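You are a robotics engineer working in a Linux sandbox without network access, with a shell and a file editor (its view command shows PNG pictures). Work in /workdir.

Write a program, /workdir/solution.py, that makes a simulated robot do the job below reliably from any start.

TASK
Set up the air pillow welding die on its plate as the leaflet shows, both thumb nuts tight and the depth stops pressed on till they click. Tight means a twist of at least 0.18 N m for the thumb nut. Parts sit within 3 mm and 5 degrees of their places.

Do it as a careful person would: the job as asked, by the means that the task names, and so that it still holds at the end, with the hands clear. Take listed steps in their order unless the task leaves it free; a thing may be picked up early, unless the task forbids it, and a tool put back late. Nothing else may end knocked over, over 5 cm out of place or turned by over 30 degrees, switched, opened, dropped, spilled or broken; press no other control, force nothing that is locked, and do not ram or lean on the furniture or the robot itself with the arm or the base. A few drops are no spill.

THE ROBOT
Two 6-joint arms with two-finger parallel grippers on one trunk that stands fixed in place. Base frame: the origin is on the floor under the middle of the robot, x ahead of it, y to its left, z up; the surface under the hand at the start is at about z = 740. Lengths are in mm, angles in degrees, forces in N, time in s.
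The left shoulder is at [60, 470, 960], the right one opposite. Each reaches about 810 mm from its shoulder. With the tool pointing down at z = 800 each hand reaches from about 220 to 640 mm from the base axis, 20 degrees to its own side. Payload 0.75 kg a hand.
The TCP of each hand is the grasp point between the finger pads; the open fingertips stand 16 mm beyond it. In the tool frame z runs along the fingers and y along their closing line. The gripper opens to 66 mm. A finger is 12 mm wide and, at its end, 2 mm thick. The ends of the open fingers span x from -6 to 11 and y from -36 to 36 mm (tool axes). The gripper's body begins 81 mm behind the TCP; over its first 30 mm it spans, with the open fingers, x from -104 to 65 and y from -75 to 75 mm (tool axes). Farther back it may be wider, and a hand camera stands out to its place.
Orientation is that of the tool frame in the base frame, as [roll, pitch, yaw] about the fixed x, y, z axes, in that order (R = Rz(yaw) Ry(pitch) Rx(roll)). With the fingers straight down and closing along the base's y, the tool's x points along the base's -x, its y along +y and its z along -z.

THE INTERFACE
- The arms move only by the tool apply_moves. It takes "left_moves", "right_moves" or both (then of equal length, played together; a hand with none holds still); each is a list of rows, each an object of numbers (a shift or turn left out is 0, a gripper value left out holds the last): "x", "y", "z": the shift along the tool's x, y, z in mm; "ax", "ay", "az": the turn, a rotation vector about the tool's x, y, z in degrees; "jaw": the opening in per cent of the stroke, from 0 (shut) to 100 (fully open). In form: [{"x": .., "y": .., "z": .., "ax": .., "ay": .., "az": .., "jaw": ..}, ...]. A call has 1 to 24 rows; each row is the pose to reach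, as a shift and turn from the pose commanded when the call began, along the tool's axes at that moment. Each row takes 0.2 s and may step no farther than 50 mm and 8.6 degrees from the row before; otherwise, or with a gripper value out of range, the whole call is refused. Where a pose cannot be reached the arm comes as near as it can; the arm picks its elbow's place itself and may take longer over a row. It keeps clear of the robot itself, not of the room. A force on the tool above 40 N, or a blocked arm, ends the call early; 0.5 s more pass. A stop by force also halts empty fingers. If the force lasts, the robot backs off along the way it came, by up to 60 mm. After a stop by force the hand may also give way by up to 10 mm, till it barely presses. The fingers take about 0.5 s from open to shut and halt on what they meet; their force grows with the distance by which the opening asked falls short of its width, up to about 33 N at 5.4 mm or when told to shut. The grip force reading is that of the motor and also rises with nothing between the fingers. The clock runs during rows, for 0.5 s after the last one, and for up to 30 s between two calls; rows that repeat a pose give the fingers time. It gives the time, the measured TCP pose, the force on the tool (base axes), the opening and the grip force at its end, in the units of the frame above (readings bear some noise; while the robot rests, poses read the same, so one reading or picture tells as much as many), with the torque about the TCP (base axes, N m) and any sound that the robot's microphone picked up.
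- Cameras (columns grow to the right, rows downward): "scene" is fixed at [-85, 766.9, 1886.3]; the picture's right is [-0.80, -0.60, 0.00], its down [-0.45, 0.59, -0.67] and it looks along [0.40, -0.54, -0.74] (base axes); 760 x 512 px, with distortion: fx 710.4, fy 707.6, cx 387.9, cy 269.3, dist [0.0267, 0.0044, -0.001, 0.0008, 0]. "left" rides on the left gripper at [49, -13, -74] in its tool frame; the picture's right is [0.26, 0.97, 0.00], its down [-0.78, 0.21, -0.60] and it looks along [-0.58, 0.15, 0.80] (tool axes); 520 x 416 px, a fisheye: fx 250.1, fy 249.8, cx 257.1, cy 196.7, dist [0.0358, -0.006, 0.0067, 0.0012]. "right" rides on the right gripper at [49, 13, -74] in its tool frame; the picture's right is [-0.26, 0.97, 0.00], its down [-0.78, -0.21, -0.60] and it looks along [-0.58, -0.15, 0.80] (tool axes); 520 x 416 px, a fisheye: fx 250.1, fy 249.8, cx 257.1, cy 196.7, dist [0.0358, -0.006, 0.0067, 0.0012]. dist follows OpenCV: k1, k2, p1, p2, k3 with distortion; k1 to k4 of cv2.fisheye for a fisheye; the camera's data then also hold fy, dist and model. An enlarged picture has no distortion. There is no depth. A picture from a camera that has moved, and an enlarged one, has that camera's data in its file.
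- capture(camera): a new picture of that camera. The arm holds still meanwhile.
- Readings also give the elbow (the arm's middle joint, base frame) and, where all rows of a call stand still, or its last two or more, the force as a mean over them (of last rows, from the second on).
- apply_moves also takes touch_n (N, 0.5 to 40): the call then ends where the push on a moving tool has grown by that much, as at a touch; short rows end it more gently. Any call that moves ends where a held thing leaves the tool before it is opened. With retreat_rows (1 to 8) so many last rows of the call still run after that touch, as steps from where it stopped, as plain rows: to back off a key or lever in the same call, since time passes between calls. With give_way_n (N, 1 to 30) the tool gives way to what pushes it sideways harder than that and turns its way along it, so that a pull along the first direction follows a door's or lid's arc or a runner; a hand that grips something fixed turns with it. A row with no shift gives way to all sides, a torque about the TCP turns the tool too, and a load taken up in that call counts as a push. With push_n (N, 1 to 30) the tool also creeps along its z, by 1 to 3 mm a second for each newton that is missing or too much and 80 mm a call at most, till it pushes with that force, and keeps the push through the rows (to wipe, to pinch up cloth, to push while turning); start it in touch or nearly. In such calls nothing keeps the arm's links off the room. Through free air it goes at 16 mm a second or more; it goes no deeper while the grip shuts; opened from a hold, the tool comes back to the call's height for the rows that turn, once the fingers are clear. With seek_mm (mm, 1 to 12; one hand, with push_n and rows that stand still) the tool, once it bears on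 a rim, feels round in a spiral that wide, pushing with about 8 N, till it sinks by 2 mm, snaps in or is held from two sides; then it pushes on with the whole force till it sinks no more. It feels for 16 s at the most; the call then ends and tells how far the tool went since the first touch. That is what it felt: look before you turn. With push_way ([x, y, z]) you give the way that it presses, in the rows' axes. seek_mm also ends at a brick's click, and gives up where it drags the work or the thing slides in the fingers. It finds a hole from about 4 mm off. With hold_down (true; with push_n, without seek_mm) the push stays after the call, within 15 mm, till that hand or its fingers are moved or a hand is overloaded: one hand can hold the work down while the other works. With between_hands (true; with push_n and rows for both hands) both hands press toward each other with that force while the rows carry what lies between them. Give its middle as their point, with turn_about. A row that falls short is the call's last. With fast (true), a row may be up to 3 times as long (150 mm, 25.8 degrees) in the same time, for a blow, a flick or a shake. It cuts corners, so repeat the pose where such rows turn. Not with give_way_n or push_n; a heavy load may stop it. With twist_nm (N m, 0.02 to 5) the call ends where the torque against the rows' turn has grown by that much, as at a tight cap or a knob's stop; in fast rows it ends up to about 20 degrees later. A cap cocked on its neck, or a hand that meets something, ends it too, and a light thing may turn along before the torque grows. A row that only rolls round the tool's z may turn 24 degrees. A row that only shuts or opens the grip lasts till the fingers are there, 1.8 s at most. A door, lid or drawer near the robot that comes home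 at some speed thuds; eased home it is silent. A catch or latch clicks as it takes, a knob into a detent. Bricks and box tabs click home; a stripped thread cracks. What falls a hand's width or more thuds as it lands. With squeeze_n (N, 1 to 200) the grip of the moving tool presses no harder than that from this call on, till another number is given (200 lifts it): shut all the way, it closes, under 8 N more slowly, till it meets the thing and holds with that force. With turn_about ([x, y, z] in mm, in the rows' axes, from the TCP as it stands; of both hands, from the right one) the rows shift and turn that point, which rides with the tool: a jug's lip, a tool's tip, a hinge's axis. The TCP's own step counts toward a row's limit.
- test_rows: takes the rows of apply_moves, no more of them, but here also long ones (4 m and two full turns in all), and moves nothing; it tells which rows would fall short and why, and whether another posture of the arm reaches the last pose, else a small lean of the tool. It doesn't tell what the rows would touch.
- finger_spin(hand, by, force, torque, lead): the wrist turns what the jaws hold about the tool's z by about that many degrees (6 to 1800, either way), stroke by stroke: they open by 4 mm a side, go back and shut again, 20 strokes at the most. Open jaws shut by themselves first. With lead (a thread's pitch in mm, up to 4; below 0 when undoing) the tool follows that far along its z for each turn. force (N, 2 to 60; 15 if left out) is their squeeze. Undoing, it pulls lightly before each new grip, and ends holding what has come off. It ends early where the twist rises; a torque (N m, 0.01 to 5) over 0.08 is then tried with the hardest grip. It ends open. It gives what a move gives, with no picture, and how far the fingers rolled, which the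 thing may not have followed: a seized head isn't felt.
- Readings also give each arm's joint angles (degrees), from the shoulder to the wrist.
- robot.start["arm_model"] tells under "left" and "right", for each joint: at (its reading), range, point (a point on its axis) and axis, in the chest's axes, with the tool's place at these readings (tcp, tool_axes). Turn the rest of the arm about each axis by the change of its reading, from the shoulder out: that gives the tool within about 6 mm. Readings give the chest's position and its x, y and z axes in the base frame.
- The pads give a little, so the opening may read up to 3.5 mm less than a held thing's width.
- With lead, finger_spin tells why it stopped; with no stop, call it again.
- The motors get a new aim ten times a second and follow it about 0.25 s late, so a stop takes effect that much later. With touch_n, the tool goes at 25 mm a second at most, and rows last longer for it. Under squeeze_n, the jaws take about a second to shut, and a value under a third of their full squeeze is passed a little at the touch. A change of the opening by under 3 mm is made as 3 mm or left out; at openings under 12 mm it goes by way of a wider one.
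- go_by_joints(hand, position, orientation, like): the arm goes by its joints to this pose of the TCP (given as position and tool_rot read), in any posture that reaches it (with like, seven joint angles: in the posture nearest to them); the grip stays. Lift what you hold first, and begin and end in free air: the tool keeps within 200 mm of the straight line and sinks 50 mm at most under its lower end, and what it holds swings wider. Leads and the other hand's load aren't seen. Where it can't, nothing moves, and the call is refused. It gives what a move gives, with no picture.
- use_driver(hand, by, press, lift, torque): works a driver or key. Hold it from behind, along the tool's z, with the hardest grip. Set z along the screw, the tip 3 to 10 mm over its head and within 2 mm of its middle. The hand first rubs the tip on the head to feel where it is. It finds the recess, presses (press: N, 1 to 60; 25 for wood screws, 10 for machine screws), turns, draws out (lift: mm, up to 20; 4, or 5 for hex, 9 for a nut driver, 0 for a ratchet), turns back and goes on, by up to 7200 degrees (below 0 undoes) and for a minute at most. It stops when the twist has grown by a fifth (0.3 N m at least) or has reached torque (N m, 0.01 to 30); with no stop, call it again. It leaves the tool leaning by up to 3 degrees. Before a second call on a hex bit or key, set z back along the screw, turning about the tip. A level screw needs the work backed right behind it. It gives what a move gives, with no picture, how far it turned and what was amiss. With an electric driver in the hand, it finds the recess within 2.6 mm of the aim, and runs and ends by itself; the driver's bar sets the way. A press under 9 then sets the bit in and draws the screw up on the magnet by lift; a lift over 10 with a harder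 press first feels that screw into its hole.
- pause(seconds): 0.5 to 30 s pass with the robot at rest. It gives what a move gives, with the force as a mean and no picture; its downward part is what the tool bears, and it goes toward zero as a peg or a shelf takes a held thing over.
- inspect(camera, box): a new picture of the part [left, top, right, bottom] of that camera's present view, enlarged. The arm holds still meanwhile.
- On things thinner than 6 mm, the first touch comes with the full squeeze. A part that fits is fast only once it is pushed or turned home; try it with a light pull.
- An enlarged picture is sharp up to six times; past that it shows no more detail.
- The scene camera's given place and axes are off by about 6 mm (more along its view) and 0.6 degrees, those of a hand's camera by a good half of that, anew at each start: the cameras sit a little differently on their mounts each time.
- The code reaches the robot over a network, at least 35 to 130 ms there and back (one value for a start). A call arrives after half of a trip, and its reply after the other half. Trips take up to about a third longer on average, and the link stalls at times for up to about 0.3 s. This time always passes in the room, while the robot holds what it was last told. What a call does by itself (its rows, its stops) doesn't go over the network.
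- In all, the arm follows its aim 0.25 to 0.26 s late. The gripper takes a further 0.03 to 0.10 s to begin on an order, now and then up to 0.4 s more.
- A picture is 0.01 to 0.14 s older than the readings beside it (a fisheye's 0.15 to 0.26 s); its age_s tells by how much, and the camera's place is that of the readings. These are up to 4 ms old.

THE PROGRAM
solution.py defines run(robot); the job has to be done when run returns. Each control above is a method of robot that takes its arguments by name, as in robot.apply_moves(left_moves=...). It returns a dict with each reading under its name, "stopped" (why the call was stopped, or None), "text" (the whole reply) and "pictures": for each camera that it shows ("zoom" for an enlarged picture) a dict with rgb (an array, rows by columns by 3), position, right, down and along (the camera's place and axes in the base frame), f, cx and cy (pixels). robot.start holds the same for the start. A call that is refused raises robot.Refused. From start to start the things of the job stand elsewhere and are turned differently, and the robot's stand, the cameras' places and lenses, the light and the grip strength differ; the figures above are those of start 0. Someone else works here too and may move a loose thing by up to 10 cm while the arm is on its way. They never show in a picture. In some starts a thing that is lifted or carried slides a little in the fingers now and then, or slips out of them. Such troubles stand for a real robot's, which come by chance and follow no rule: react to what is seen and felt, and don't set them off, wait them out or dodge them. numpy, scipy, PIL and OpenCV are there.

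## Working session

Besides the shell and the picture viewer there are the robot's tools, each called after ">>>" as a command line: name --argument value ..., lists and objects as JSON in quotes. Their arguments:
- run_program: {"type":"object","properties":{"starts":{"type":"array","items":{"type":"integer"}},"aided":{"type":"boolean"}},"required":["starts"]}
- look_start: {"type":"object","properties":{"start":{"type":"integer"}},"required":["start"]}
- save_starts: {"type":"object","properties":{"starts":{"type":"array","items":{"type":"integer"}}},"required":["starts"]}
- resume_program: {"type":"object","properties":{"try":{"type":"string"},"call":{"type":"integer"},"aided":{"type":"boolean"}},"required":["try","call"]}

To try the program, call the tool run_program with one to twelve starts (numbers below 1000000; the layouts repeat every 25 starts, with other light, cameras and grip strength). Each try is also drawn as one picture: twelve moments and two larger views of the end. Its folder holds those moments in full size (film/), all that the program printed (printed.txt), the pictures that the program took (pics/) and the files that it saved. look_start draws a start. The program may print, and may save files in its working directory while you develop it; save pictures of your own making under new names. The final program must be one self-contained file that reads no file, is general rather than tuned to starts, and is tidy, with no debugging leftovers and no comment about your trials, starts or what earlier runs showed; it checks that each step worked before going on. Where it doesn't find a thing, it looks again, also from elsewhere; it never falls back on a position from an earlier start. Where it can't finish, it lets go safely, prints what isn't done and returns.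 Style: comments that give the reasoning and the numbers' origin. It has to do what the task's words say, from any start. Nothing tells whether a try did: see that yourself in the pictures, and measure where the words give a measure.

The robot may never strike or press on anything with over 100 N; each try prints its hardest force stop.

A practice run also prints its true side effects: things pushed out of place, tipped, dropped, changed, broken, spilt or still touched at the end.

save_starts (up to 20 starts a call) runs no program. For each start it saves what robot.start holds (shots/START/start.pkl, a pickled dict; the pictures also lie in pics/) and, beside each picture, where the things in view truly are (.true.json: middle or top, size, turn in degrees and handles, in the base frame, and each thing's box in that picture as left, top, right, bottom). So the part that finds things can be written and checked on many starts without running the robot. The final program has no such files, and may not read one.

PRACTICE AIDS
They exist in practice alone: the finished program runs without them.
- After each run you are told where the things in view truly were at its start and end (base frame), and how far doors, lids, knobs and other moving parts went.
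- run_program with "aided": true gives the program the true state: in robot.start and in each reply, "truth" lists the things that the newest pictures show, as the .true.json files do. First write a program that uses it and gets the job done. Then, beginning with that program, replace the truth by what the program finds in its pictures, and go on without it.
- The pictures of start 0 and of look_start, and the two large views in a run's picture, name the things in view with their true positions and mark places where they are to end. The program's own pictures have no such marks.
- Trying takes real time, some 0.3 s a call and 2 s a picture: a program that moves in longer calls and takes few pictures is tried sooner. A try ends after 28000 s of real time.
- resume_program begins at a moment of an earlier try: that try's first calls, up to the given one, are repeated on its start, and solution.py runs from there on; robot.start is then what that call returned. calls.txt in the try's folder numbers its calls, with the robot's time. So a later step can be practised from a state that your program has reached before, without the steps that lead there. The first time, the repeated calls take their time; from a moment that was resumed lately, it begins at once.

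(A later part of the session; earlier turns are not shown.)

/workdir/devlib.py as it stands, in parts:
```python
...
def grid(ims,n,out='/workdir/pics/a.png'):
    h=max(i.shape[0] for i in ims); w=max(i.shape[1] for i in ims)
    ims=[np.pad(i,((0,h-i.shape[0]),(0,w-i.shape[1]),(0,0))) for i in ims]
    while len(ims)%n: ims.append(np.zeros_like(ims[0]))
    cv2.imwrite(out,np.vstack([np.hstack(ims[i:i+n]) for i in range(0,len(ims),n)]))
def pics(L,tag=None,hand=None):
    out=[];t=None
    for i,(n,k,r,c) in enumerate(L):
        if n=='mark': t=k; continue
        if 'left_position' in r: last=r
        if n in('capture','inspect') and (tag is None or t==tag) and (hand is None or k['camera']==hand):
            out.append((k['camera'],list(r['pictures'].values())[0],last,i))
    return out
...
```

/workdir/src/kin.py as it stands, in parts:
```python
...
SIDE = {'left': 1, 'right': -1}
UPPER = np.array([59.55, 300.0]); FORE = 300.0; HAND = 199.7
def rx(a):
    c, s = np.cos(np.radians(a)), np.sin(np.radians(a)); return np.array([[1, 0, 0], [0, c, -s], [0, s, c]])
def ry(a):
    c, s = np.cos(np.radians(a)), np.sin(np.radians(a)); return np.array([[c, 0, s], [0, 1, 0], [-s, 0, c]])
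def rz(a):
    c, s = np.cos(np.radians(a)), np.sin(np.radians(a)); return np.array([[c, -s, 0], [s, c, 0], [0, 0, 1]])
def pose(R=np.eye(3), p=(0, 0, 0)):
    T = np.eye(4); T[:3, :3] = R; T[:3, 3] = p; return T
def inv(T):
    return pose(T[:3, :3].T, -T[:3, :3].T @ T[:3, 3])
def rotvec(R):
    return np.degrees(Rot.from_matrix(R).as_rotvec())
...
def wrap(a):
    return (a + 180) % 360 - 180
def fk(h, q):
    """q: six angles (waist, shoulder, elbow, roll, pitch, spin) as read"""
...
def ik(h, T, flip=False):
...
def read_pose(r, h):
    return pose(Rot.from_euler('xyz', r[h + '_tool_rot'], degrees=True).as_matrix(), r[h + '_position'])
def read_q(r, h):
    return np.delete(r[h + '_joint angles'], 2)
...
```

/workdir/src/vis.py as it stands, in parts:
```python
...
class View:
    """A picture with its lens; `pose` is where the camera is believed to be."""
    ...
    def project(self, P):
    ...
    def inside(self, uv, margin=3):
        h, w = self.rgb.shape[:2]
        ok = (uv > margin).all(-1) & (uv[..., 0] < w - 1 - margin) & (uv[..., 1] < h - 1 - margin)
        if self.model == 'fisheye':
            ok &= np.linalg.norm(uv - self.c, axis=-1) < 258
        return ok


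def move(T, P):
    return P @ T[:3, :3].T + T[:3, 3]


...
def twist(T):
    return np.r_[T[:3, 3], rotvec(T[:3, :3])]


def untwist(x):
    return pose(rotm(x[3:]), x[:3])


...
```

```bash
cd /workdir; cat > t4.py <<'E'
exec(open('devlib.py').read())
from scipy.optimize import least_squares
D=pickle.load(open('cal.pkl','rb')); T0=pose(p=(555,0,740))
def lever(h,q):
    T=fk(h,q); s=SIDE[h]; R=rz(-s*q[0])
    sh=np.array([60,470*s,960.]); el=sh+R@ry(q[1])@[UPPER[0],0,UPPER[1]]; wr=T[:3,3]-T[:3,2]*HAND; cg=wr+T[:3,2]*100
    u=R[:,0]; fa=(wr-el)/300
    ax4=(R@ry(q[1]+q[2]-90)@rx(-s*q[3]))[:,1]
    g=np.array([0,0,-1.]); 
    t2=((cg-el)@u*1.0+(wr-el)@u*.3)/400; t1=((cg-sh)@u*1+((el+wr)/2-sh)@u*.6+(el-sh)@u*.6)/900
    t3=np.cross(cg-wr,g)@fa/100*-s; t4=np.cross(cg-wr,g)@ax4/100
    return np.array([0,t1,t2,t3,t4,0])
for mode in ('off','off+sag','off+sag+base'):
  print(mode)
  for s in (0,3,16):
    for h in SIDE:
        d=[x for x in D if x['s']==s and x['h']==h]
        M=inv(d[0]['tcp'])@d[0]['cam']
        def res(x,raw=False):
            out=[]
            for e in d:
                T=fk(h,e['q']+x[:6]+np.r_[0,x[12:16],0]*lever(h,e['q'])); T[:3,3]+=x[16:19]
                C=T@M@untwist(x[6:12])
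                Tp=e['cam']@inv(C)@T0  # predicted apparent plate
                tw=twist(inv(e['T'])@Tp)
                if raw:
                    E=Tp@inv(e['T']); out.append(np.r_[move(E,e['tcp'][:3,3])-e['tcp'][:3,3],rotvec(E[:3,:3])])
                else: out.append(np.linalg.cholesky(np.linalg.inv(e['cov']*.1+np.diag([.3]*3+[.05]*3)**2)).T@tw)
            if raw: return np.array(out)
            return np.r_[np.concatenate(out),x[:6]/2,x[6:9]/3,x[9:12]/.4,x[12:16]/(1 if 'sag' in mode else 1e-3),x[16:19]/(3 if 'base' in mode else 1e-3)]
        x=least_squares(res,np.zeros(19)).x
        print(s,h,'off',x[:6],'mount',x[6:12],'sag',x[12:16],'base',x[16:],'rms',res(x,True).std(0))
E
python t4.py
```

```text
off
0 left off [ 1.14 -0.15  0.52 -2.43 -1.54  3.07] mount [-1.41 -3.95  2.19  0.09  0.11 -0.04] sag [0. 0. 0. 0.] base [-0.  0. -0.] rms [0.35 0.57 0.59 0.11 0.16 0.09]
0 right off [ 0.44  1.05 -1.32 -1.99  1.63  1.2 ] mount [-1.4  -0.32 -1.35  0.08  0.05  0.12] sag [-0. -0. -0. -0.] base [0. 0. 0.] rms [0.69 0.54 0.66 0.09 0.07 0.08]
3 left off [-0.16  0.43 -0.53  0.02  0.9   2.21] mount [ 1.7  -2.06  1.8  -0.2   0.01 -0.14] sag [-0.  0.  0.  0.] base [ 0.  0. -0.] rms [0.31 0.27 0.61 0.07 0.1  0.09]
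3 right off [-0.52  0.64 -0.66  0.64  1.16 -1.04] mount [ 2.53 -1.7   0.07 -0.06  0.22  0.06] sag [-0. -0. -0. -0.] base [0. 0. 0.] rms [0.51 0.44 0.56 0.1  0.11 0.07]
16 left off [-0.36 -0.37  0.87  1.19 -1.05 -0.3 ] mount [3.18 3.85 6.24 0.05 0.11 0.03] sag [ 0.  0. -0. -0.] base [-0.  0. -0.] rms [0.42 0.33 0.71 0.12 0.1  0.09]
16 right off [ 0.15 -0.62  1.25  0.32 -1.87 -0.53] mount [ 2.01 -3.06 -3.91 -0.28 -0.02 -0.08] sag [0. 0. 0. 0.] base [-0. -0. -0.] rms [0.43 0.7  0.72 0.08 0.09 0.09]
off+sag
0 left off [ 1.14 -0.87 -0.42 -2.43 -1.55  3.09] mount [-1.48 -4.56  3.28  0.14  0.12 -0.04] sag [ 0.46  1.18  0.38 -0.16] base [-0.  0. -0.] rms [0.33 0.62 0.45 0.13 0.12 0.08]
0 right off [ 0.43  1.88 -1.06 -1.98  1.66  1.19] mount [-1.48  0.14 -2.22  0.03  0.06  0.13] sag [-0.6  -0.45 -0.2  -0.02] base [0. 0. 0.] rms [0.74 0.61 0.46 0.1  0.11 0.07]
3 left off [-0.16  0.73 -1.16  0.03  0.92  2.21] mount [ 1.71 -2.12  1.89 -0.2   0.01 -0.14] sag [-0.29  0.64  0.16 -0.07] base [ 0.  0. -0.] rms [0.32 0.26 0.56 0.07 0.09 0.09]
3 right off [-0.51  0.99 -0.31  0.63  1.17 -1.05] mount [ 2.49 -1.32 -0.63 -0.1   0.23  0.07] sag [-0.21 -0.47 -0.27 -0.11] base [0. 0. 0.] rms [0.52 0.48 0.54 0.1  0.12 0.06]
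16 left off [-0.36 -1.33  0.39  1.17 -1.07 -0.28] mount [3.12 3.39 7.07 0.09 0.11 0.04] sag [ 0.73  0.69  0.12 -0.19] base [-0.  0. -0.] rms [0.45 0.37 0.65 0.12 0.09 0.09]
16 right off [ 0.15 -1.77  0.67  0.32 -1.93 -0.51] mount [ 2.14 -4.04 -2.12 -0.18 -0.03 -0.09] sag [0.74 0.93 0.4  0.27] base [-0. -0. -0.] rms [0.42 0.79 0.45 0.1  0.11 0.07]
off+sag+base
0 left off [ 0.64  0.23 -0.85 -2.42 -1.1   2.64] mount [-1.08 -3.06  1.11  0.07  0.13 -0.02] sag [ 0.12  0.36  0.07 -0.09] base [-5.6  -2.28 -1.97] rms [0.39 0.25 0.42 0.06 0.09 0.06]
0 right off [ 0.59 -0.18  0.12 -1.95  1.29  1.32] mount [-1.43 -0.65 -1.2   0.09  0.04  0.12] sag [ 0.16  0.05  0.09 -0.06] base [ 4.66  1.69 -1.95] rms [0.27 0.27 0.36 0.06 0.07 0.05]
3 left off [-0.01  0.35 -0.94  0.02  0.95  2.36] mount [ 1.63 -1.89  1.43 -0.2  -0.01 -0.15] sag [-0.15  0.62  0.15 -0.15] base [ 1.54  0.84 -1.76] rms [0.36 0.21 0.56 0.06 0.09 0.09]
3 right off [-0.33 -0.25  0.35  0.64  0.96 -0.9 ] mount [ 2.58 -1.8   0.   -0.06  0.23  0.07] sag [ 0.25 -0.14 -0.09 -0.14] base [ 3.37  0.15 -1.36] rms [0.4  0.29 0.5  0.08 0.11 0.05]
16 left off [-0.48 -0.44 -0.04  1.15 -0.68 -0.35] mount [3.23 4.7  5.09 0.05 0.09 0.02] sag [ 0.43  0.11 -0.13 -0.23] base [-2.72  0.43 -2.17] rms [0.3  0.33 0.62 0.09 0.08 0.07]
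16 right off [-0.18 -0.63  0.24  0.3  -1.46 -0.78] mount [ 1.87 -2.41 -4.7  -0.26 -0.02 -0.09] sag [0.36 0.12 0.05 0.22] base [-4.48  1.   -2.38] rms [0.31 0.34 0.44 0.06 0.08 0.05]
```

```bash
cd /workdir; cat > t1.py <<'E'
exec(open('devlib.py').read())
ims=[]
L=pickle.load(open(f'runs/008_start3/log.pkl','rb'))
P=pics(L,'finger','right')
for hh,p,r,i in P:
    print(p['rgb'].shape,p['f'],r['right_width'])
for i in (1,2,3,5,6,7):
    im=(255*(P[i][1]['rgb'][:,:,::-1]/255.)**0.55).astype(np.uint8); ims.append(im)
grid(ims,3)
E
python t1.py
```

```text
(416, 520, 3) 250.1 66.0
(520, 520, 3) 389.9 66.0
(416, 520, 3) 250.1 40.0
(520, 520, 3) 582.7 40.0
(416, 520, 3) 250.1 17.1
(520, 520, 3) 582.7 17.1
(416, 520, 3) 250.1 0.0
(520, 520, 3) 582.7 0.0
```

View /workdir/pics/a.png

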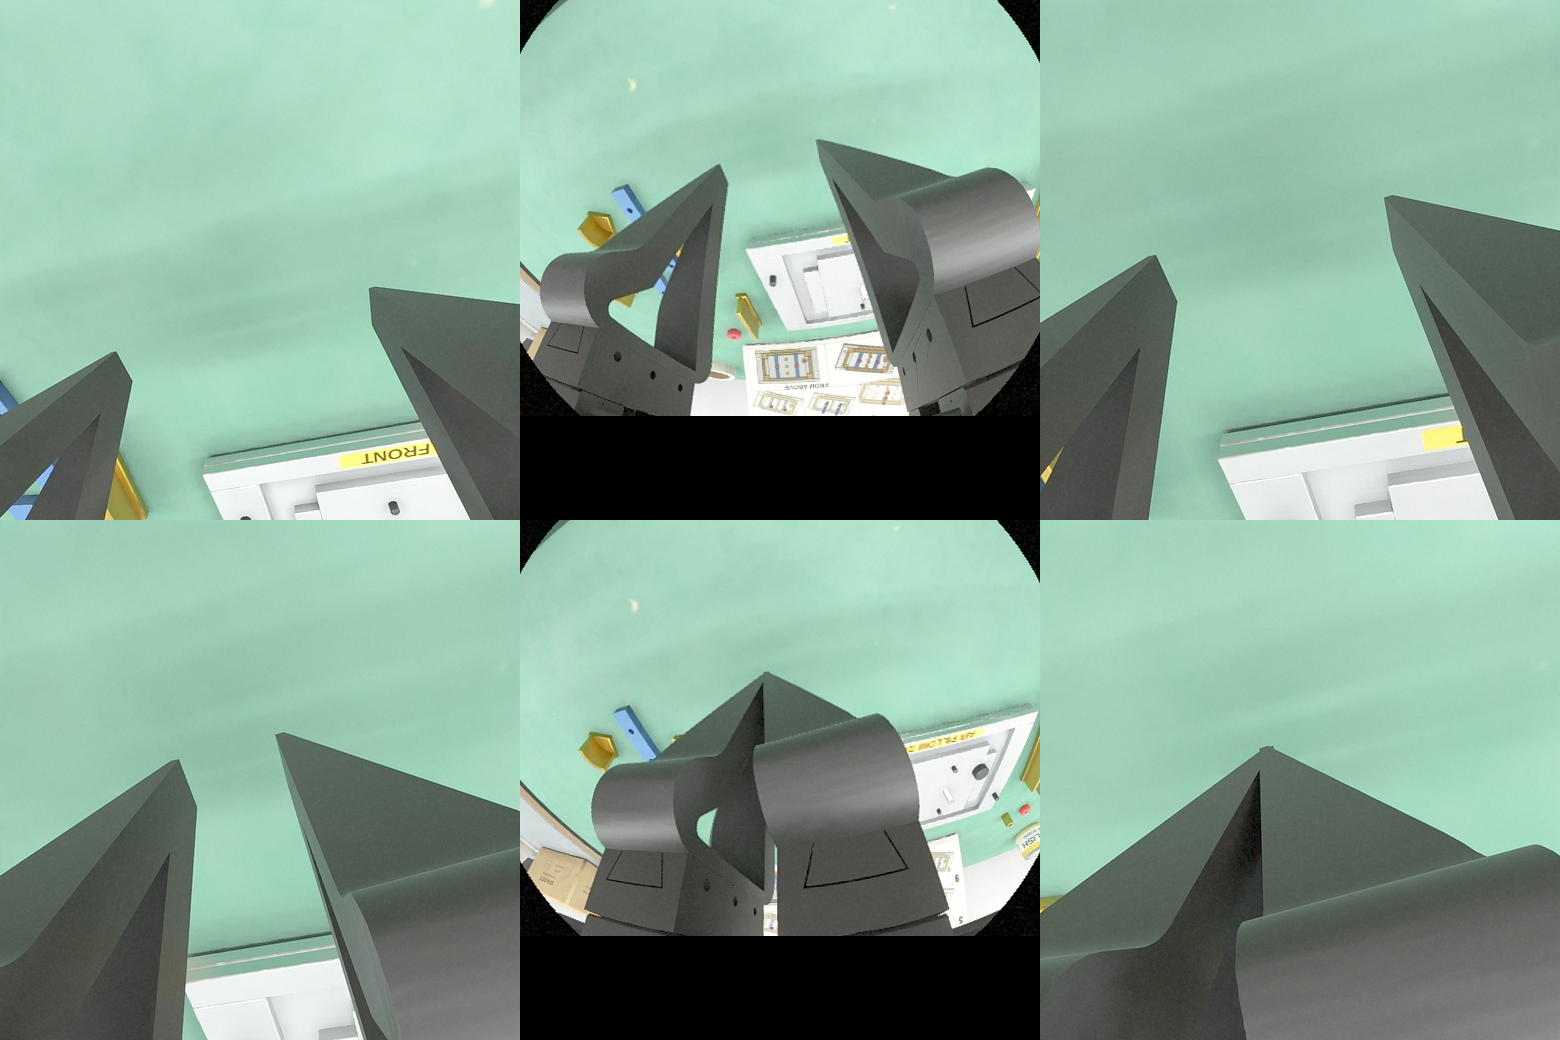

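```bash
cd /workdir; cat > t5.py <<'E'
exec(open('devlib.py').read())
from scipy.optimize import least_squares
MT={(0,'left'):[-1.08,-3.06,1.11,0.07,0.13,-0.02],(0,'right'):[-1.43,-0.65,-1.2,0.09,0.04,0.12],(3,'left'):[1.63,-1.89,1.43,-0.2,-0.01,-0.15],(3,'right'):[2.58,-1.8,0,-0.06,0.23,0.07],(16,'left'):[3.23,4.7,5.09,0.05,0.09,0.02],(16,'right'):[1.87,-2.41,-4.7,-0.26,-0.02,-0.09]}
data=[]
for j,((s,h),m) in enumerate(MT.items()):
    L=pickle.load(open(f'runs/008_start{s}/log.pkl','rb'))
    for hh,p,r,i in pics(L,'finger',h):
        w=r[h+'_width']
        if p['f']<300 or w<5: continue
        v=View(p); M=inv(read_pose(r,h))@v.given@untwist(np.array(m))
        g=cv2.GaussianBlur(v.rgb[:,:,1]*v.gain[1],(0,0),.6); g4=cv2.resize(g,None,fx=4,fy=4,interpolation=cv2.INTER_LINEAR)
        cs,_=cv2.findContours((g4<.55).astype(np.uint8),cv2.RETR_EXTERNAL,cv2.CHAIN_APPROX_NONE)
        C=(np.vstack([c[::8,0] for c in cs if len(c)>600])+.5)/4-.5
        for side in (-1,1):
            v.pose=M; tip=v.project(np.array([0,side*w/2,14.]))
            c=C[(np.linalg.norm(C-tip,axis=1)<v.f[0]*.22)]; c=c[v.inside(c)]
            if len(c)>20: data.append((j,v,M,side,w,c))
def verts(p,side,w):
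    a1,a2,y0,t,b1,b2,yi,b3,yo=p
    V=[(a1,y0,16),(-a2,y0,16),(a1,y0+t,16),(-a2,y0+t,16),(b1,yi,-24),(-b2,yi,-24),(b3,yo,-24),(-b2,yo,-24)]
    return np.array([(x,side*(w/2+y),z) for x,y,z in V])
def res(x,raw=False):
    out=[]
    for j,v,M,side,w,c in data:
        v.pose=M.copy(); v.pose[:3,3]+=x[9+3*j:12+3*j]
        u=v.project(verts(x[:9],side,w)); hull=ConvexHull(u).equations
        out.append((c@hull[:,:2].T+hull[:,2]).max(1))
    out=np.concatenate(out)
    if raw: return out
    return np.r_[out,(x[9:].reshape(-1,3)/[.5,.5,3]).ravel(),(x[4]-x[7])*.3]
x0=np.r_[4.5,4.5,0,1.2,20,20,0,20,14,np.zeros(18)]
x=least_squares(res,x0,loss='soft_l1',f_scale=.3).x
x=least_squares(res,x,loss='cauchy',f_scale=.3).x
print(x[:9]); print(x[9:].reshape(-1,3)); print(np.median(np.abs(res(x,True))))
ims={}
for j,v,M,side,w,c in data:
    if j not in (1,2): continue
    v.pose=M.copy(); v.pose[:3,3]+=x[9+3*j:12+3*j]
    im=ims.setdefault(id(v),(255*(v.rgb[:,:,::-1]/255.)**0.55).astype(np.uint8).copy())
    u=v.project(verts(x[:9],side,w)); cv2.polylines(im,[np.round(u[ConvexHull(u).vertices]*8).astype(np.int32)],True,(0,0,255),1,cv2.LINE_AA,3)
grid(list(ims.values()),3)
E
python t5.py
```

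```text
[ 8.59  1.35  0.01  1.52 20.53 15.77  3.98 16.32 19.71]
[[-0.12 -0.05 -0.24]
 [ 0.13 -0.36 -0.03]
 [-0.14  0.15 -0.01]
 [ 1.18 -0.19 -0.46]
 [ 0.04 -0.04  0.66]
 [ 1.22 -0.2  -1.25]]
0.6647283140972178
```

View /workdir/pics/a.png

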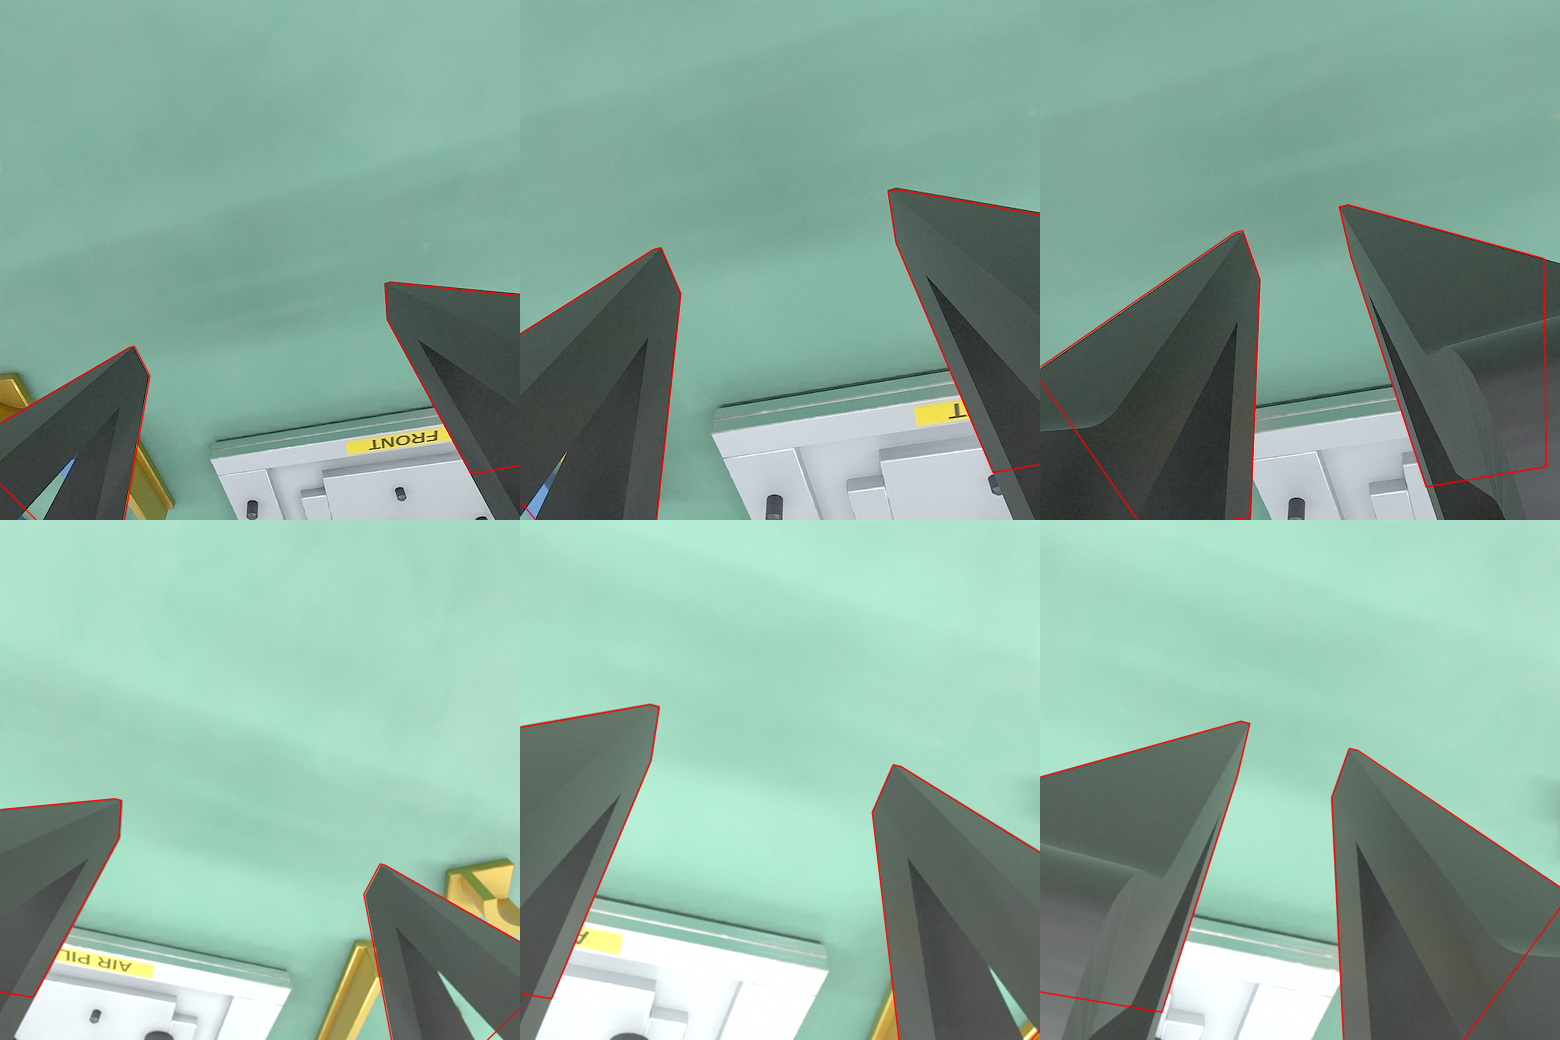

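```bash
cd /workdir
cat > t6.py <<'E'
exec(open('devlib.py').read())
def lever(h,q):
    T=fk(h,q); s=SIDE[h]; R=rz(-s*q[0])
    sh=np.array([60,470*s,960.]); el=sh+R@ry(q[1])@[UPPER[0],0,UPPER[1]]; wr=T[:3,3]-T[:3,2]*HAND; cg=wr+T[:3,2]*100
    u=R[:,0]; fa=(wr-el)/300
    ax4=(R@ry(q[1]+q[2]-90)@rx(-s*q[3]))[:,1]
    g=np.array([0,0,-1.]); 
    t2=((cg-el)@u*1.0+(wr-el)@u*.3)/400; t1=((cg-sh)@u*1+((el+wr)/2-sh)@u*.6+(el-sh)@u*.6)/900
    t3=np.cross(cg-wr,g)@fa/100*-s; t4=np.cross(cg-wr,g)@ax4/100
    return np.array([0,t1,t2,t3,t4,0])
for s in (0,3,16):
  L=pickle.load(open(f'runs/008_start{s}/log.pkl','rb'))
  for h in SIDE:
    X=[]
    prev=None
    for n,k,r,c in L:
        if n=='apply_moves' and h+'_moves' in k and prev is not None:
            rows=k[h+'_moves']
            if len(rows)>3 and 'jaw' not in rows[0]:
                rr=rows[-4]; Tb=prev@untwist(np.array([rr[a] for a in('x','y','z','ax','ay','az')]))
                qc=ik(h,c[h]); qb=ik(h,Tb); q=read_q(r,h)
                X.append((wrap(q-qc),wrap(qc-qb),lever(h,q)))
        if c: prev=c[h]
    X=np.array(X); line=''
    for j in range(6):
        m=np.abs(X[:,1,j])>1.2
        A=np.stack([np.ones(m.sum()),np.sign(X[m,1,j]),X[m,2,j]],1)
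        if j not in(1,2): A=A[:,1:2]
        else: A=A[:,1:]
        b=np.linalg.lstsq(A,X[m,0,j],rcond=None)[0]; line+=' j%d %s (%.2f)'%(j,b,(A@b-X[m,0,j]).std() if m.sum() else 0)
    print(s,h,line)
L=pickle.load(open(f'runs/007_start11/log.pkl','rb'))
for i,(n,k,r,c) in enumerate(L[:75]):
    if n in('apply_moves','go_by_joints','pause'):
        h='left' if 'left_moves' in k or k.get('hand')=='left' else 'right' if 'right_moves' in k or k.get('hand')=='right' else h
        print(i,n[:2],h[0],'%.1f'%r['time_s'],c[h][:3,3],np.array(r[h+'_position'])-c[h][:3,3],wrap(ik(h,read_pose(r,h))-ik(h,c[h])))
E
python t6.py
```

```text
0 left  j0 [-0.07] (0.09) j1 [-0.72  1.29] (0.25) j2 [-0.48  0.57] (0.40) j3 [-0.09] (0.15) j4 [-0.09] (0.22) j5 [-0.35] (0.15)
0 right  j0 [-0.17] (0.13) j1 [-0.75  1.24] (0.23) j2 [-0.6   0.57] (0.40) j3 [-0.19] (0.17) j4 [-0.21] (0.27) j5 [-0.4] (0.14)
3 left  j0 [-0.24] (0.10) j1 [-0.68  1.29] (0.26) j2 [-0.19  0.43] (0.40) j3 [-0.12] (0.18) j4 [0.01] (0.31) j5 [-0.36] (0.17)
3 right  j0 [-0.2] (0.13) j1 [-0.74  1.29] (0.26) j2 [-0.56  0.73] (0.29) j3 [-0.19] (0.12) j4 [-0.19] (0.18) j5 [-0.34] (0.22)
16 left  j0 [-0.14] (0.13) j1 [-0.71  1.2 ] (0.15) j2 [-0.41  0.55] (0.26) j3 [-0.16] (0.28) j4 [-0.11] (0.25) j5 [-0.31] (0.21)
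16 right  j0 [-0.21] (0.12) j1 [-0.8   1.28] (0.20) j2 [-0.57  0.56] (0.34) j3 [-0.15] (0.18) j4 [-0.16] (0.26) j5 [-0.28] (0.19)
1 go l 1.2 [400. 150. 900.] [-4.   5.5 -8.2] [-0.19  0.31  1.17  0.07  0.02  0.49]
2 ap l 2.4 [400. 150. 850.] [-0.1  1.6 -1.6] [-0.17  0.24 -0.08  0.1   0.34  0.38]
4 ap l 3.1 [400. 150. 850.] [-0.2  1.6 -2. ] [-0.16  0.27 -0.04  0.1   0.27  0.39]
5 ap l 3.9 [400. 150. 850.] [-0.5  1.7 -2.1] [-0.15  0.23  0.05  0.1   0.22  0.31]
6 ap l 4.7 [400. 150. 850.] [-0.6  1.8 -2.2] [-0.15  0.27 -0.    0.1   0.33  0.31]
7 ap l 5.4 [400. 150. 850.] [-0.8  1.8 -2.4] [-0.13  0.27  0.05  0.1   0.28  0.32]
8 ap l 6.2 [400. 150. 850.] [-0.9  1.9 -2.6] [-0.13  0.26  0.11  0.1   0.24  0.32]
9 ap l 6.9 [400. 150. 850.] [-1.   1.8 -2.8] [-0.11  0.28  0.12  0.1   0.21  0.34]
10 ap l 7.7 [400. 150. 850.] [-1.1  1.8 -3. ] [-0.1   0.34  0.05  0.09  0.31  0.35]
11 ap l 8.4 [400. 150. 850.] [-1.2  1.9 -3.1] [-0.11  0.33  0.09  0.09  0.28  0.35]
12 ap l 9.2 [400. 150. 850.] [-1.2  1.9 -3.3] [-0.11  0.35  0.11  0.09  0.25  0.35]
13 ap l 9.9 [400. 150. 850.] [-1.1  2.  -3.5] [-0.12  0.37  0.12  0.09  0.22  0.33]
14 ap l 10.7 [400. 150. 850.] [-1.2  2.  -3.6] [-0.11  0.36  0.14  0.09  0.2   0.34]
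15 ap l 11.4 [400. 150. 850.] [-1.3  2.1 -3.8] [-0.11  0.42  0.09  0.09  0.29  0.34]
16 ap l 12.2 [400. 150. 850.] [-1.4  2.1 -3.9] [-0.11  0.41  0.12  0.09  0.27  0.35]
17 ap l 13.0 [400. 150. 850.] [-1.4  2.2 -4. ] [-0.11  0.41  0.15  0.09  0.25  0.34]
18 ap l 13.7 [400. 150. 850.] [-1.6  2.3 -4.1] [-0.11  0.38  0.22  0.09  0.2   0.35]
19 ap l 14.5 [400. 150. 850.] [-1.7  2.3 -4.2] [-0.1   0.38  0.24  0.09  0.18  0.36]
20 go l 15.4 [400. 150. 900.] [ -4.9   5.5 -20.6] [-0.1   1.82  1.23  0.04 -0.44  0.39]
21 ap l 16.5 [400. 150. 850.] [-0.8  1.4 -3.1] [-0.1   0.32  0.11  0.1   0.07  0.16]
23 ap l 17.3 [399.3 149.3 850. ] [-0.3  2.2 -4.1] [-0.21  0.44  0.12  0.1   0.05  0.05]
24 ap l 18.0 [398.6 148.6 850. ] [ 0.3  3.  -4.2] [-0.33  0.49  0.06  0.09  0.16 -0.07]
25 ap l 18.8 [397.9 147.9 850. ] [ 0.9  3.8 -4.4] [-0.45  0.48  0.1   0.09  0.12 -0.19]
26 ap l 19.5 [397.2 147.2 850. ] [ 0.6  3.9 -4.8] [-0.43  0.47  0.21  0.09  0.02 -0.28]
27 ap l 20.3 [396.5 146.5 850. ] [ 0.3  4.  -5. ] [-0.42  0.5   0.21  0.09  0.1  -0.36]
28 ap l 21.0 [395.8 145.8 850. ] [-0.4  3.3 -4.9] [-0.29  0.49  0.21  0.09  0.11 -0.24]
29 ap l 21.8 [395.1 145.1 850. ] [ 0.3  3.5 -5. ] [-0.37  0.5   0.21  0.1  -0.01 -0.22]
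30 ap l 22.5 [394.4 144.4 850. ] [ 0.8  4.2 -5.2] [-0.48  0.49  0.26  0.1  -0.05 -0.32]
31 ap l 23.3 [393.7 143.7 850. ] [ 0.6  4.1 -5.4] [-0.45  0.5   0.3   0.1  -0.09 -0.3 ]
32 ap l 24.0 [393. 143. 850.] [ 0.5  3.8 -5.6] [-0.42  0.6   0.16  0.1   0.04 -0.26]
33 ap l 24.8 [392.3 142.3 850. ] [ 0.5  4.  -5.8] [-0.39  0.53  0.32 -0.01 -0.15 -0.19]
34 ap l 25.6 [391.6 141.6 850. ] [ 0.5  4.  -6. ] [-0.39  0.55  0.34 -0.01 -0.18 -0.19]
35 ap l 26.3 [390.9 140.9 850. ] [ 0.5  3.9 -5.9] [-0.38  0.55  0.31 -0.   -0.16 -0.18]
36 ap l 27.1 [390.2 140.2 850. ] [-0.   3.6 -6.1] [-0.31  0.54  0.37 -0.   -0.21 -0.11]
37 ap l 27.8 [389.5 139.5 850. ] [-0.   3.7 -6.2] [-0.32  0.6   0.29 -0.   -0.09 -0.12]
38 ap l 28.6 [388.8 138.8 850. ] [-0.9  3.5 -6.5] [-0.23  0.54  0.46  0.   -0.2  -0.03]
39 ap l 29.3 [388.1 138.1 850. ] [-0.7  3.7 -6.6] [-0.26  0.55  0.47  0.   -0.22 -0.06]
40 ap l 30.1 [387.4 137.4 850. ] [-0.5  4.3 -6.6] [-0.33  0.56  0.45  0.01 -0.11 -0.13]
41 ap l 30.8 [386.7 136.7 850. ] [-0.3  4.3 -6.6] [-0.35  0.58  0.41  0.01 -0.09 -0.15]
42 ap l 31.6 [386. 136. 850.] [-0.4  4.2 -6.6] [-0.33  0.58  0.41  0.01 -0.09 -0.14]
43 ap l 32.3 [385.3 135.3 850. ] [-0.5  4.5 -6.7] [-0.35  0.54  0.5   0.01 -0.14 -0.15]
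44 ap l 33.1 [384.6 134.6 850. ] [-0.6  4.6 -6.9] [-0.35  0.54  0.56  0.01 -0.19 -0.15]
45 ap l 33.9 [383.9 133.9 850. ] [-0.6  4.6 -6.9] [-0.35  0.54  0.56  0.02 -0.19 -0.16]
46 ap l 34.6 [383.2 133.2 850. ] [-0.1  5.2 -6.9] [-0.44  0.52  0.58  0.02 -0.2  -0.25]
47 go l 35.5 [400. 150. 900.] [ -6.5   3.9 -19.9] [ 0.18  1.75  1.19  0.05 -0.34  0.47]
48 ap l 36.7 [400. 150. 850.] [-2.7  0.4 -2.7] [ 0.2   0.16  0.3  -0.01  0.04  0.4 ]
50 ap l 37.4 [400. 150. 849.] [-2.5  0.4 -2.5] [ 0.18  0.17  0.25 -0.01  0.09  0.29]
51 ap l 38.2 [400. 150. 848.] [-2.5  0.1 -3.1] [ 0.21  0.2   0.32 -0.01 -0.12  0.31]
52 ap l 38.9 [400. 150. 847.] [-2.7  0.4 -2.6] [ 0.2   0.16  0.29 -0.01  0.05  0.3 ]
53 ap l 39.7 [400. 150. 846.] [-2.4  0.3 -3.1] [ 0.18  0.19  0.33 -0.01 -0.13  0.29]
54 ap l 40.5 [400. 150. 845.] [-2.5  0.4 -2.6] [ 0.18  0.12  0.35 -0.01 -0.07  0.29]
55 ap l 41.2 [400. 150. 844.] [-2.3  0.4 -2.8] [ 0.16  0.23  0.21 -0.01  0.06  0.27]
56 ap l 42.0 [400. 150. 843.] [-2.3  0.7 -3.4] [ 0.14  0.19  0.4  -0.01 -0.2   0.24]
57 ap l 42.7 [400. 150. 842.] [-2.6  0.7 -4.4] [ 0.16  0.31  0.41 -0.01 -0.22  0.27]
58 ap l 43.5 [400. 150. 841.] [-2.5  0.4 -4.4] [ 0.18  0.36  0.33 -0.01 -0.18  0.29]
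59 ap l 44.2 [400. 150. 840.] [-2.6  0.5 -3.7] [ 0.18  0.27  0.33 -0.01 -0.1   0.29]
60 ap l 45.0 [400. 150. 839.] [-2.6  1.  -4.7] [ 0.14  0.43  0.27 -0.02  0.    0.25]
61 ap l 45.7 [400. 150. 838.] [-2.6  0.7 -4.8] [ 0.16  0.47  0.21 -0.02  0.02  0.27]
62 ap l 46.5 [400. 150. 837.] [-2.5  0.7 -4.3] [ 0.16  0.44  0.16 -0.02  0.1   0.27]
63 ap l 47.2 [400. 150. 836.] [-2.   0.5 -3.9] [ 0.13  0.31  0.3  -0.01 -0.22  0.23]
64 ap l 48.0 [400. 150. 835.] [-1.9  0.5 -4.7] [ 0.12  0.46  0.21 -0.02 -0.17  0.23]
65 ap l 48.8 [400. 150. 834.] [-2.1  0.5 -4.8] [ 0.14  0.39  0.36 -0.01 -0.35  0.24]
66 ap l 49.5 [400. 150. 833.] [-2.4  0.9 -4.4] [ 0.13  0.33  0.38 -0.02 -0.21  0.24]
67 ap l 50.3 [400. 150. 832.] [-2.8  1.1 -4.3] [ 0.14  0.31  0.4  -0.02 -0.11  0.25]
68 ap l 51.0 [400. 150. 831.] [-2.5  0.6 -4.3] [ 0.16  0.4   0.23 -0.02 -0.03  0.27]
69 ap l 51.8 [400. 150. 830.] [-2.3  0.9 -4.4] [ 0.12  0.4   0.25 -0.02 -0.05  0.33]
70 ap l 52.5 [400. 150. 829.] [-2.1  0.8 -4.4] [ 0.11  0.44  0.18 -0.02 -0.02  0.32]
71 ap l 53.3 [400. 150. 828.] [-2.   0.9 -3.6] [ 0.09  0.36  0.15 -0.02  0.09  0.3 ]
72 ap l 54.0 [400. 150. 827.] [-1.8  0.6 -2.9] [ 0.1   0.24  0.22 -0.01 -0.06  0.31]
73 ap l 54.8 [400. 150. 826.] [-2.   0.7 -3.5] [ 0.11  0.32  0.2  -0.01 -0.02  0.32]
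74 go l 55.8 [400. 150. 900.] [ -5.6   4.3 -20.2] [ 0.07  1.84  1.1   0.04 -0.34  0.26]
```

```bash
cd /workdir; cat > t7.py <<'E'
exec(open('devlib.py').read())
L=pickle.load(open(f'runs/007_start11/log.pkl','rb'))
print(len(L))
for i,(n,k,r,c) in enumerate(L):
    if n in('apply_moves','go_by_joints','pause'):
        h='left' if 'left_moves' in k or k.get('hand')=='left' else 'right' if 'right_moves' in k or k.get('hand')=='right' else h
        if 74<=i<135: print(i,n[:2],h[0],'%.1f'%r['time_s'],c[h][:3,3],np.array(r[h+'_position'])-c[h][:3,3],wrap(ik(h,read_pose(r,h))-ik(h,c[h]))[:3])
print([j['range'] for j in L[0][2]['arm_model']['left']['joints']] if 'joints' in L[0][2]['arm_model']['left'] else L[0][2]['arm_model']['left'].keys())
print(L[5][2]['text'])
E
python t7.py
```

```text
146
74 go l 55.8 [400. 150. 900.] [ -5.6   4.3 -20.2] [0.07 1.84 1.1 ]
75 ap l 56.9 [400. 150. 850.] [ 0.  -1.1 -4.3] [ 0.1   0.81 -0.51]
77 ap l 57.7 [400. 150. 850.] [-0.4 -0.6 -4.8] [ 0.09  0.81 -0.39]
78 ap l 58.4 [400. 150. 850.] [-0.5 -0.4 -4.6] [ 0.08  0.76 -0.34]
79 ap l 59.2 [400. 150. 850.] [-0.7  0.1 -5.3] [ 0.06  0.8  -0.26]
80 ap l 59.9 [400. 150. 850.] [-0.9  0.6 -5.7] [ 0.07  0.81 -0.2 ]
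81 ap l 60.7 [400. 150. 850.] [-0.9  0.8 -6. ] [ 0.05  0.82 -0.14]
82 ap l 61.4 [400. 150. 850.] [-1.   0.4 -6.2] [ 0.05  0.81 -0.09]
83 ap l 62.2 [400. 150. 850.] [-1.7  0.9 -6.4] [ 0.1   0.86 -0.13]
84 ap l 62.9 [400. 150. 850.] [-1.8  1.  -6.4] [ 0.1   0.84 -0.09]
85 ap l 63.7 [400. 150. 850.] [-2.2  0.9 -6.5] [ 0.1   0.81 -0.02]
86 ap l 64.5 [400. 150. 850.] [-2.2  0.5 -6.7] [ 0.09  0.87 -0.09]
87 ap l 65.2 [400. 150. 850.] [-2.3  0.7 -6.6] [ 0.08  0.83 -0.03]
88 ap l 66.0 [400. 150. 850.] [-2.5  1.6 -6.6] [ 0.05  0.82 -0.01]
89 ap l 66.7 [400. 150. 850.] [-1.7  0.8 -6.9] [ 0.06  0.86 -0.02]
90 ap l 67.5 [400. 150. 850.] [-2.6  1.8 -6.9] [0.04 0.81 0.07]
91 ap l 68.2 [400. 150. 850.] [-2.7  1.9 -7. ] [0.04 0.86 0.01]
92 ap l 69.0 [400. 150. 850.] [-3.   1.7 -7. ] [0.03 0.84 0.04]
93 go l 69.9 [400. 150. 900.] [ -5.5   4.8 -20.1] [0.06 1.98 0.86]
94 ap l 71.0 [400. 150. 850.] [-1.9  0.7 -1.7] [0.06 0.14 0.13]
96 ap l 72.0 [400. 150. 900.] [ -6.2   5.1 -19.4] [0.01 1.61 1.33]
97 ap l 72.9 [400. 150. 850.] [-2.6  1.6 -2.6] [0.04 0.03 0.52]
98 ap l 73.9 [400. 150. 900.] [ -7.2   6.3 -19.9] [-0.01  1.37  1.84]
99 ap l 74.9 [400. 150. 850.] [-3.   2.  -1.6] [ 0.04 -0.04  0.42]
100 ap l 76.0 [400. 150. 900.] [ -7.1   6.2 -20.2] [-0.01  1.54  1.61]
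101 ap l 77.0 [400. 150. 850.] [-3.3  2.5 -3.8] [0.02 0.06 0.71]
102 ap l 77.9 [400. 150. 900.] [ -7.2   6.2 -20.1] [0.   1.52 1.63]
103 ap l 78.9 [400. 150. 850.] [-2.6  2.  -0.8] [ 0.01 -0.06  0.29]
104 ap l 79.8 [400. 150. 900.] [ -5.5   4.8 -18.8] [-0.02  1.82  0.86]
105 ap l 80.8 [400. 150. 850.] [-1.1  0.7 -0.3] [-0.01  0.17 -0.23]
106 ap l 81.7 [400. 150. 900.] [ -6.3   5.6 -18.9] [-0.02  1.62  1.21]
107 ap l 82.7 [400. 150. 850.] [-2.3  1.7 -0.9] [0.01 0.02 0.17]
108 ap l 83.6 [400. 150. 900.] [ -7.3   6.7 -20.6] [-0.03  1.49  1.79]
109 ap l 84.6 [400. 150. 850.] [-3.2  2.6 -3.8] [0.   0.07 0.71]
110 ap l 85.5 [400. 150. 900.] [ -5.4   4.7 -19.8] [-0.01  1.92  0.89]
111 ap l 86.5 [400. 150. 850.] [-1.6  1.1 -1.6] [ 0.    0.24 -0.07]
112 ap l 87.5 [400. 150. 900.] [ -7.2   6.4 -20.1] [-0.02  1.5   1.67]
113 ap l 88.4 [400. 150. 850.] [-1.1  0.6 -1.7] [ 0.01  0.37 -0.27]
114 ap l 89.4 [400. 150. 900.] [ -7.4   6.8 -19.2] [-0.03  1.35  1.73]
115 ap l 90.3 [400. 150. 850.] [-2.2  1.5 -2.6] [0.02 0.21 0.2 ]
117 go l 91.2 [400. 150. 900.] [ -5.7   5.1 -20.2] [-0.03  1.86  1.08]
118 go l 92.1 [400. 150. 850.] [-0.9  0.6 -2.9] [-0.01  0.44 -0.15]
119 go l 93.0 [400. 150. 900.] [ -5.9   5.2 -20.3] [-0.02  1.83  1.15]
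120 go l 93.9 [400. 150. 850.] [-0.9  0.7 -2.8] [-0.02  0.42 -0.13]
121 go l 94.8 [400. 150. 900.] [ -5.5   4.9 -20.2] [-0.02  1.91  0.99]
122 go l 95.7 [400. 150. 850.] [-0.9  0.6 -3.1] [-0.01  0.52 -0.24]
123 go l 96.6 [400. 150. 900.] [ -5.5   5.1 -20.5] [-0.04  1.91  1.05]
124 go l 97.5 [400. 150. 850.] [-1.   0.8 -3.3] [-0.02  0.5  -0.16]
125 go l 98.4 [400. 150. 900.] [ -5.6   5.2 -20.3] [-0.04  1.87  1.08]
126 go l 99.3 [400. 150. 850.] [-1.1  0.7 -2.9] [-0.    0.46 -0.19]
127 go l 100.2 [400. 150. 900.] [ -5.4   4.9 -20.1] [-0.03  1.92  0.96]
128 go l 101.1 [400. 150. 850.] [-1.1  0.8 -3. ] [-0.01  0.46 -0.16]
130 go l 101.9 [399.3 149.3 849. ] [-0.3  1.6 -3. ] [-0.15  0.41 -0.07]
131 go l 102.7 [398.6 148.6 848. ] [ 0.   2.4 -3.6] [-0.25  0.41  0.06]
132 go l 103.4 [397.9 147.9 847. ] [ 0.4  3.4 -3.4] [-0.37  0.38  0.07]
133 go l 104.2 [397.2 147.2 846. ] [ 0.4  3.2 -3.6] [-0.35  0.42  0.04]
134 go l 104.9 [396.5 146.5 845. ] [ 1.1  3.3 -3.5] [-0.42  0.43  0.  ]
dict_keys(['at', 'range', 'point', 'axis', 'slides', 'tcp', 'tool_axes'])
time_s: 3.9
left_position: [399.5, 151.7, 847.9]
left_tool_rot: [-179.9, -0.5, 135.5]
left_wrist_force: [0.6, -0.8, 2.9]
left_mean force: [1.22, -1.13, 3.25]
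left_moment: [0.0, 0.1, 0.12]
left_width: 65.9
left_finger_force: 0.0
left_joint angles: [43.1, 30.3, 0.0, 87.8, 0.1, 62.5, -1.4]
left_elbow: [207.9, 330.9, 1188.8]
right_position: [345.4, -67.1, 989.0]
right_tool_rot: [-179.0, -0.8, -179.7]
right_wrist_force: [-1.1, -1.3, -0.6]
right_mean force: [-0.89, -1.16, -0.19]
right_moment: [0.05, -0.06, -0.01]
right_width: 65.9
right_finger_force: 0.2
right_joint angles: [54.6, 29.2, 0.0, 61.6, 0.1, 90.5, 54.3]
right_elbow: [174.9, -308.3, 1193.0]
left joints allow a turn about the tool's z of: [170.0, -170.0]
chest position: [-0.1, 0.1, 959.8]
chest axes: [[1.0, 0.0, 0.0], [0.0, 1.0, 0.0], [0.0, 0.0, 1.0]]
```

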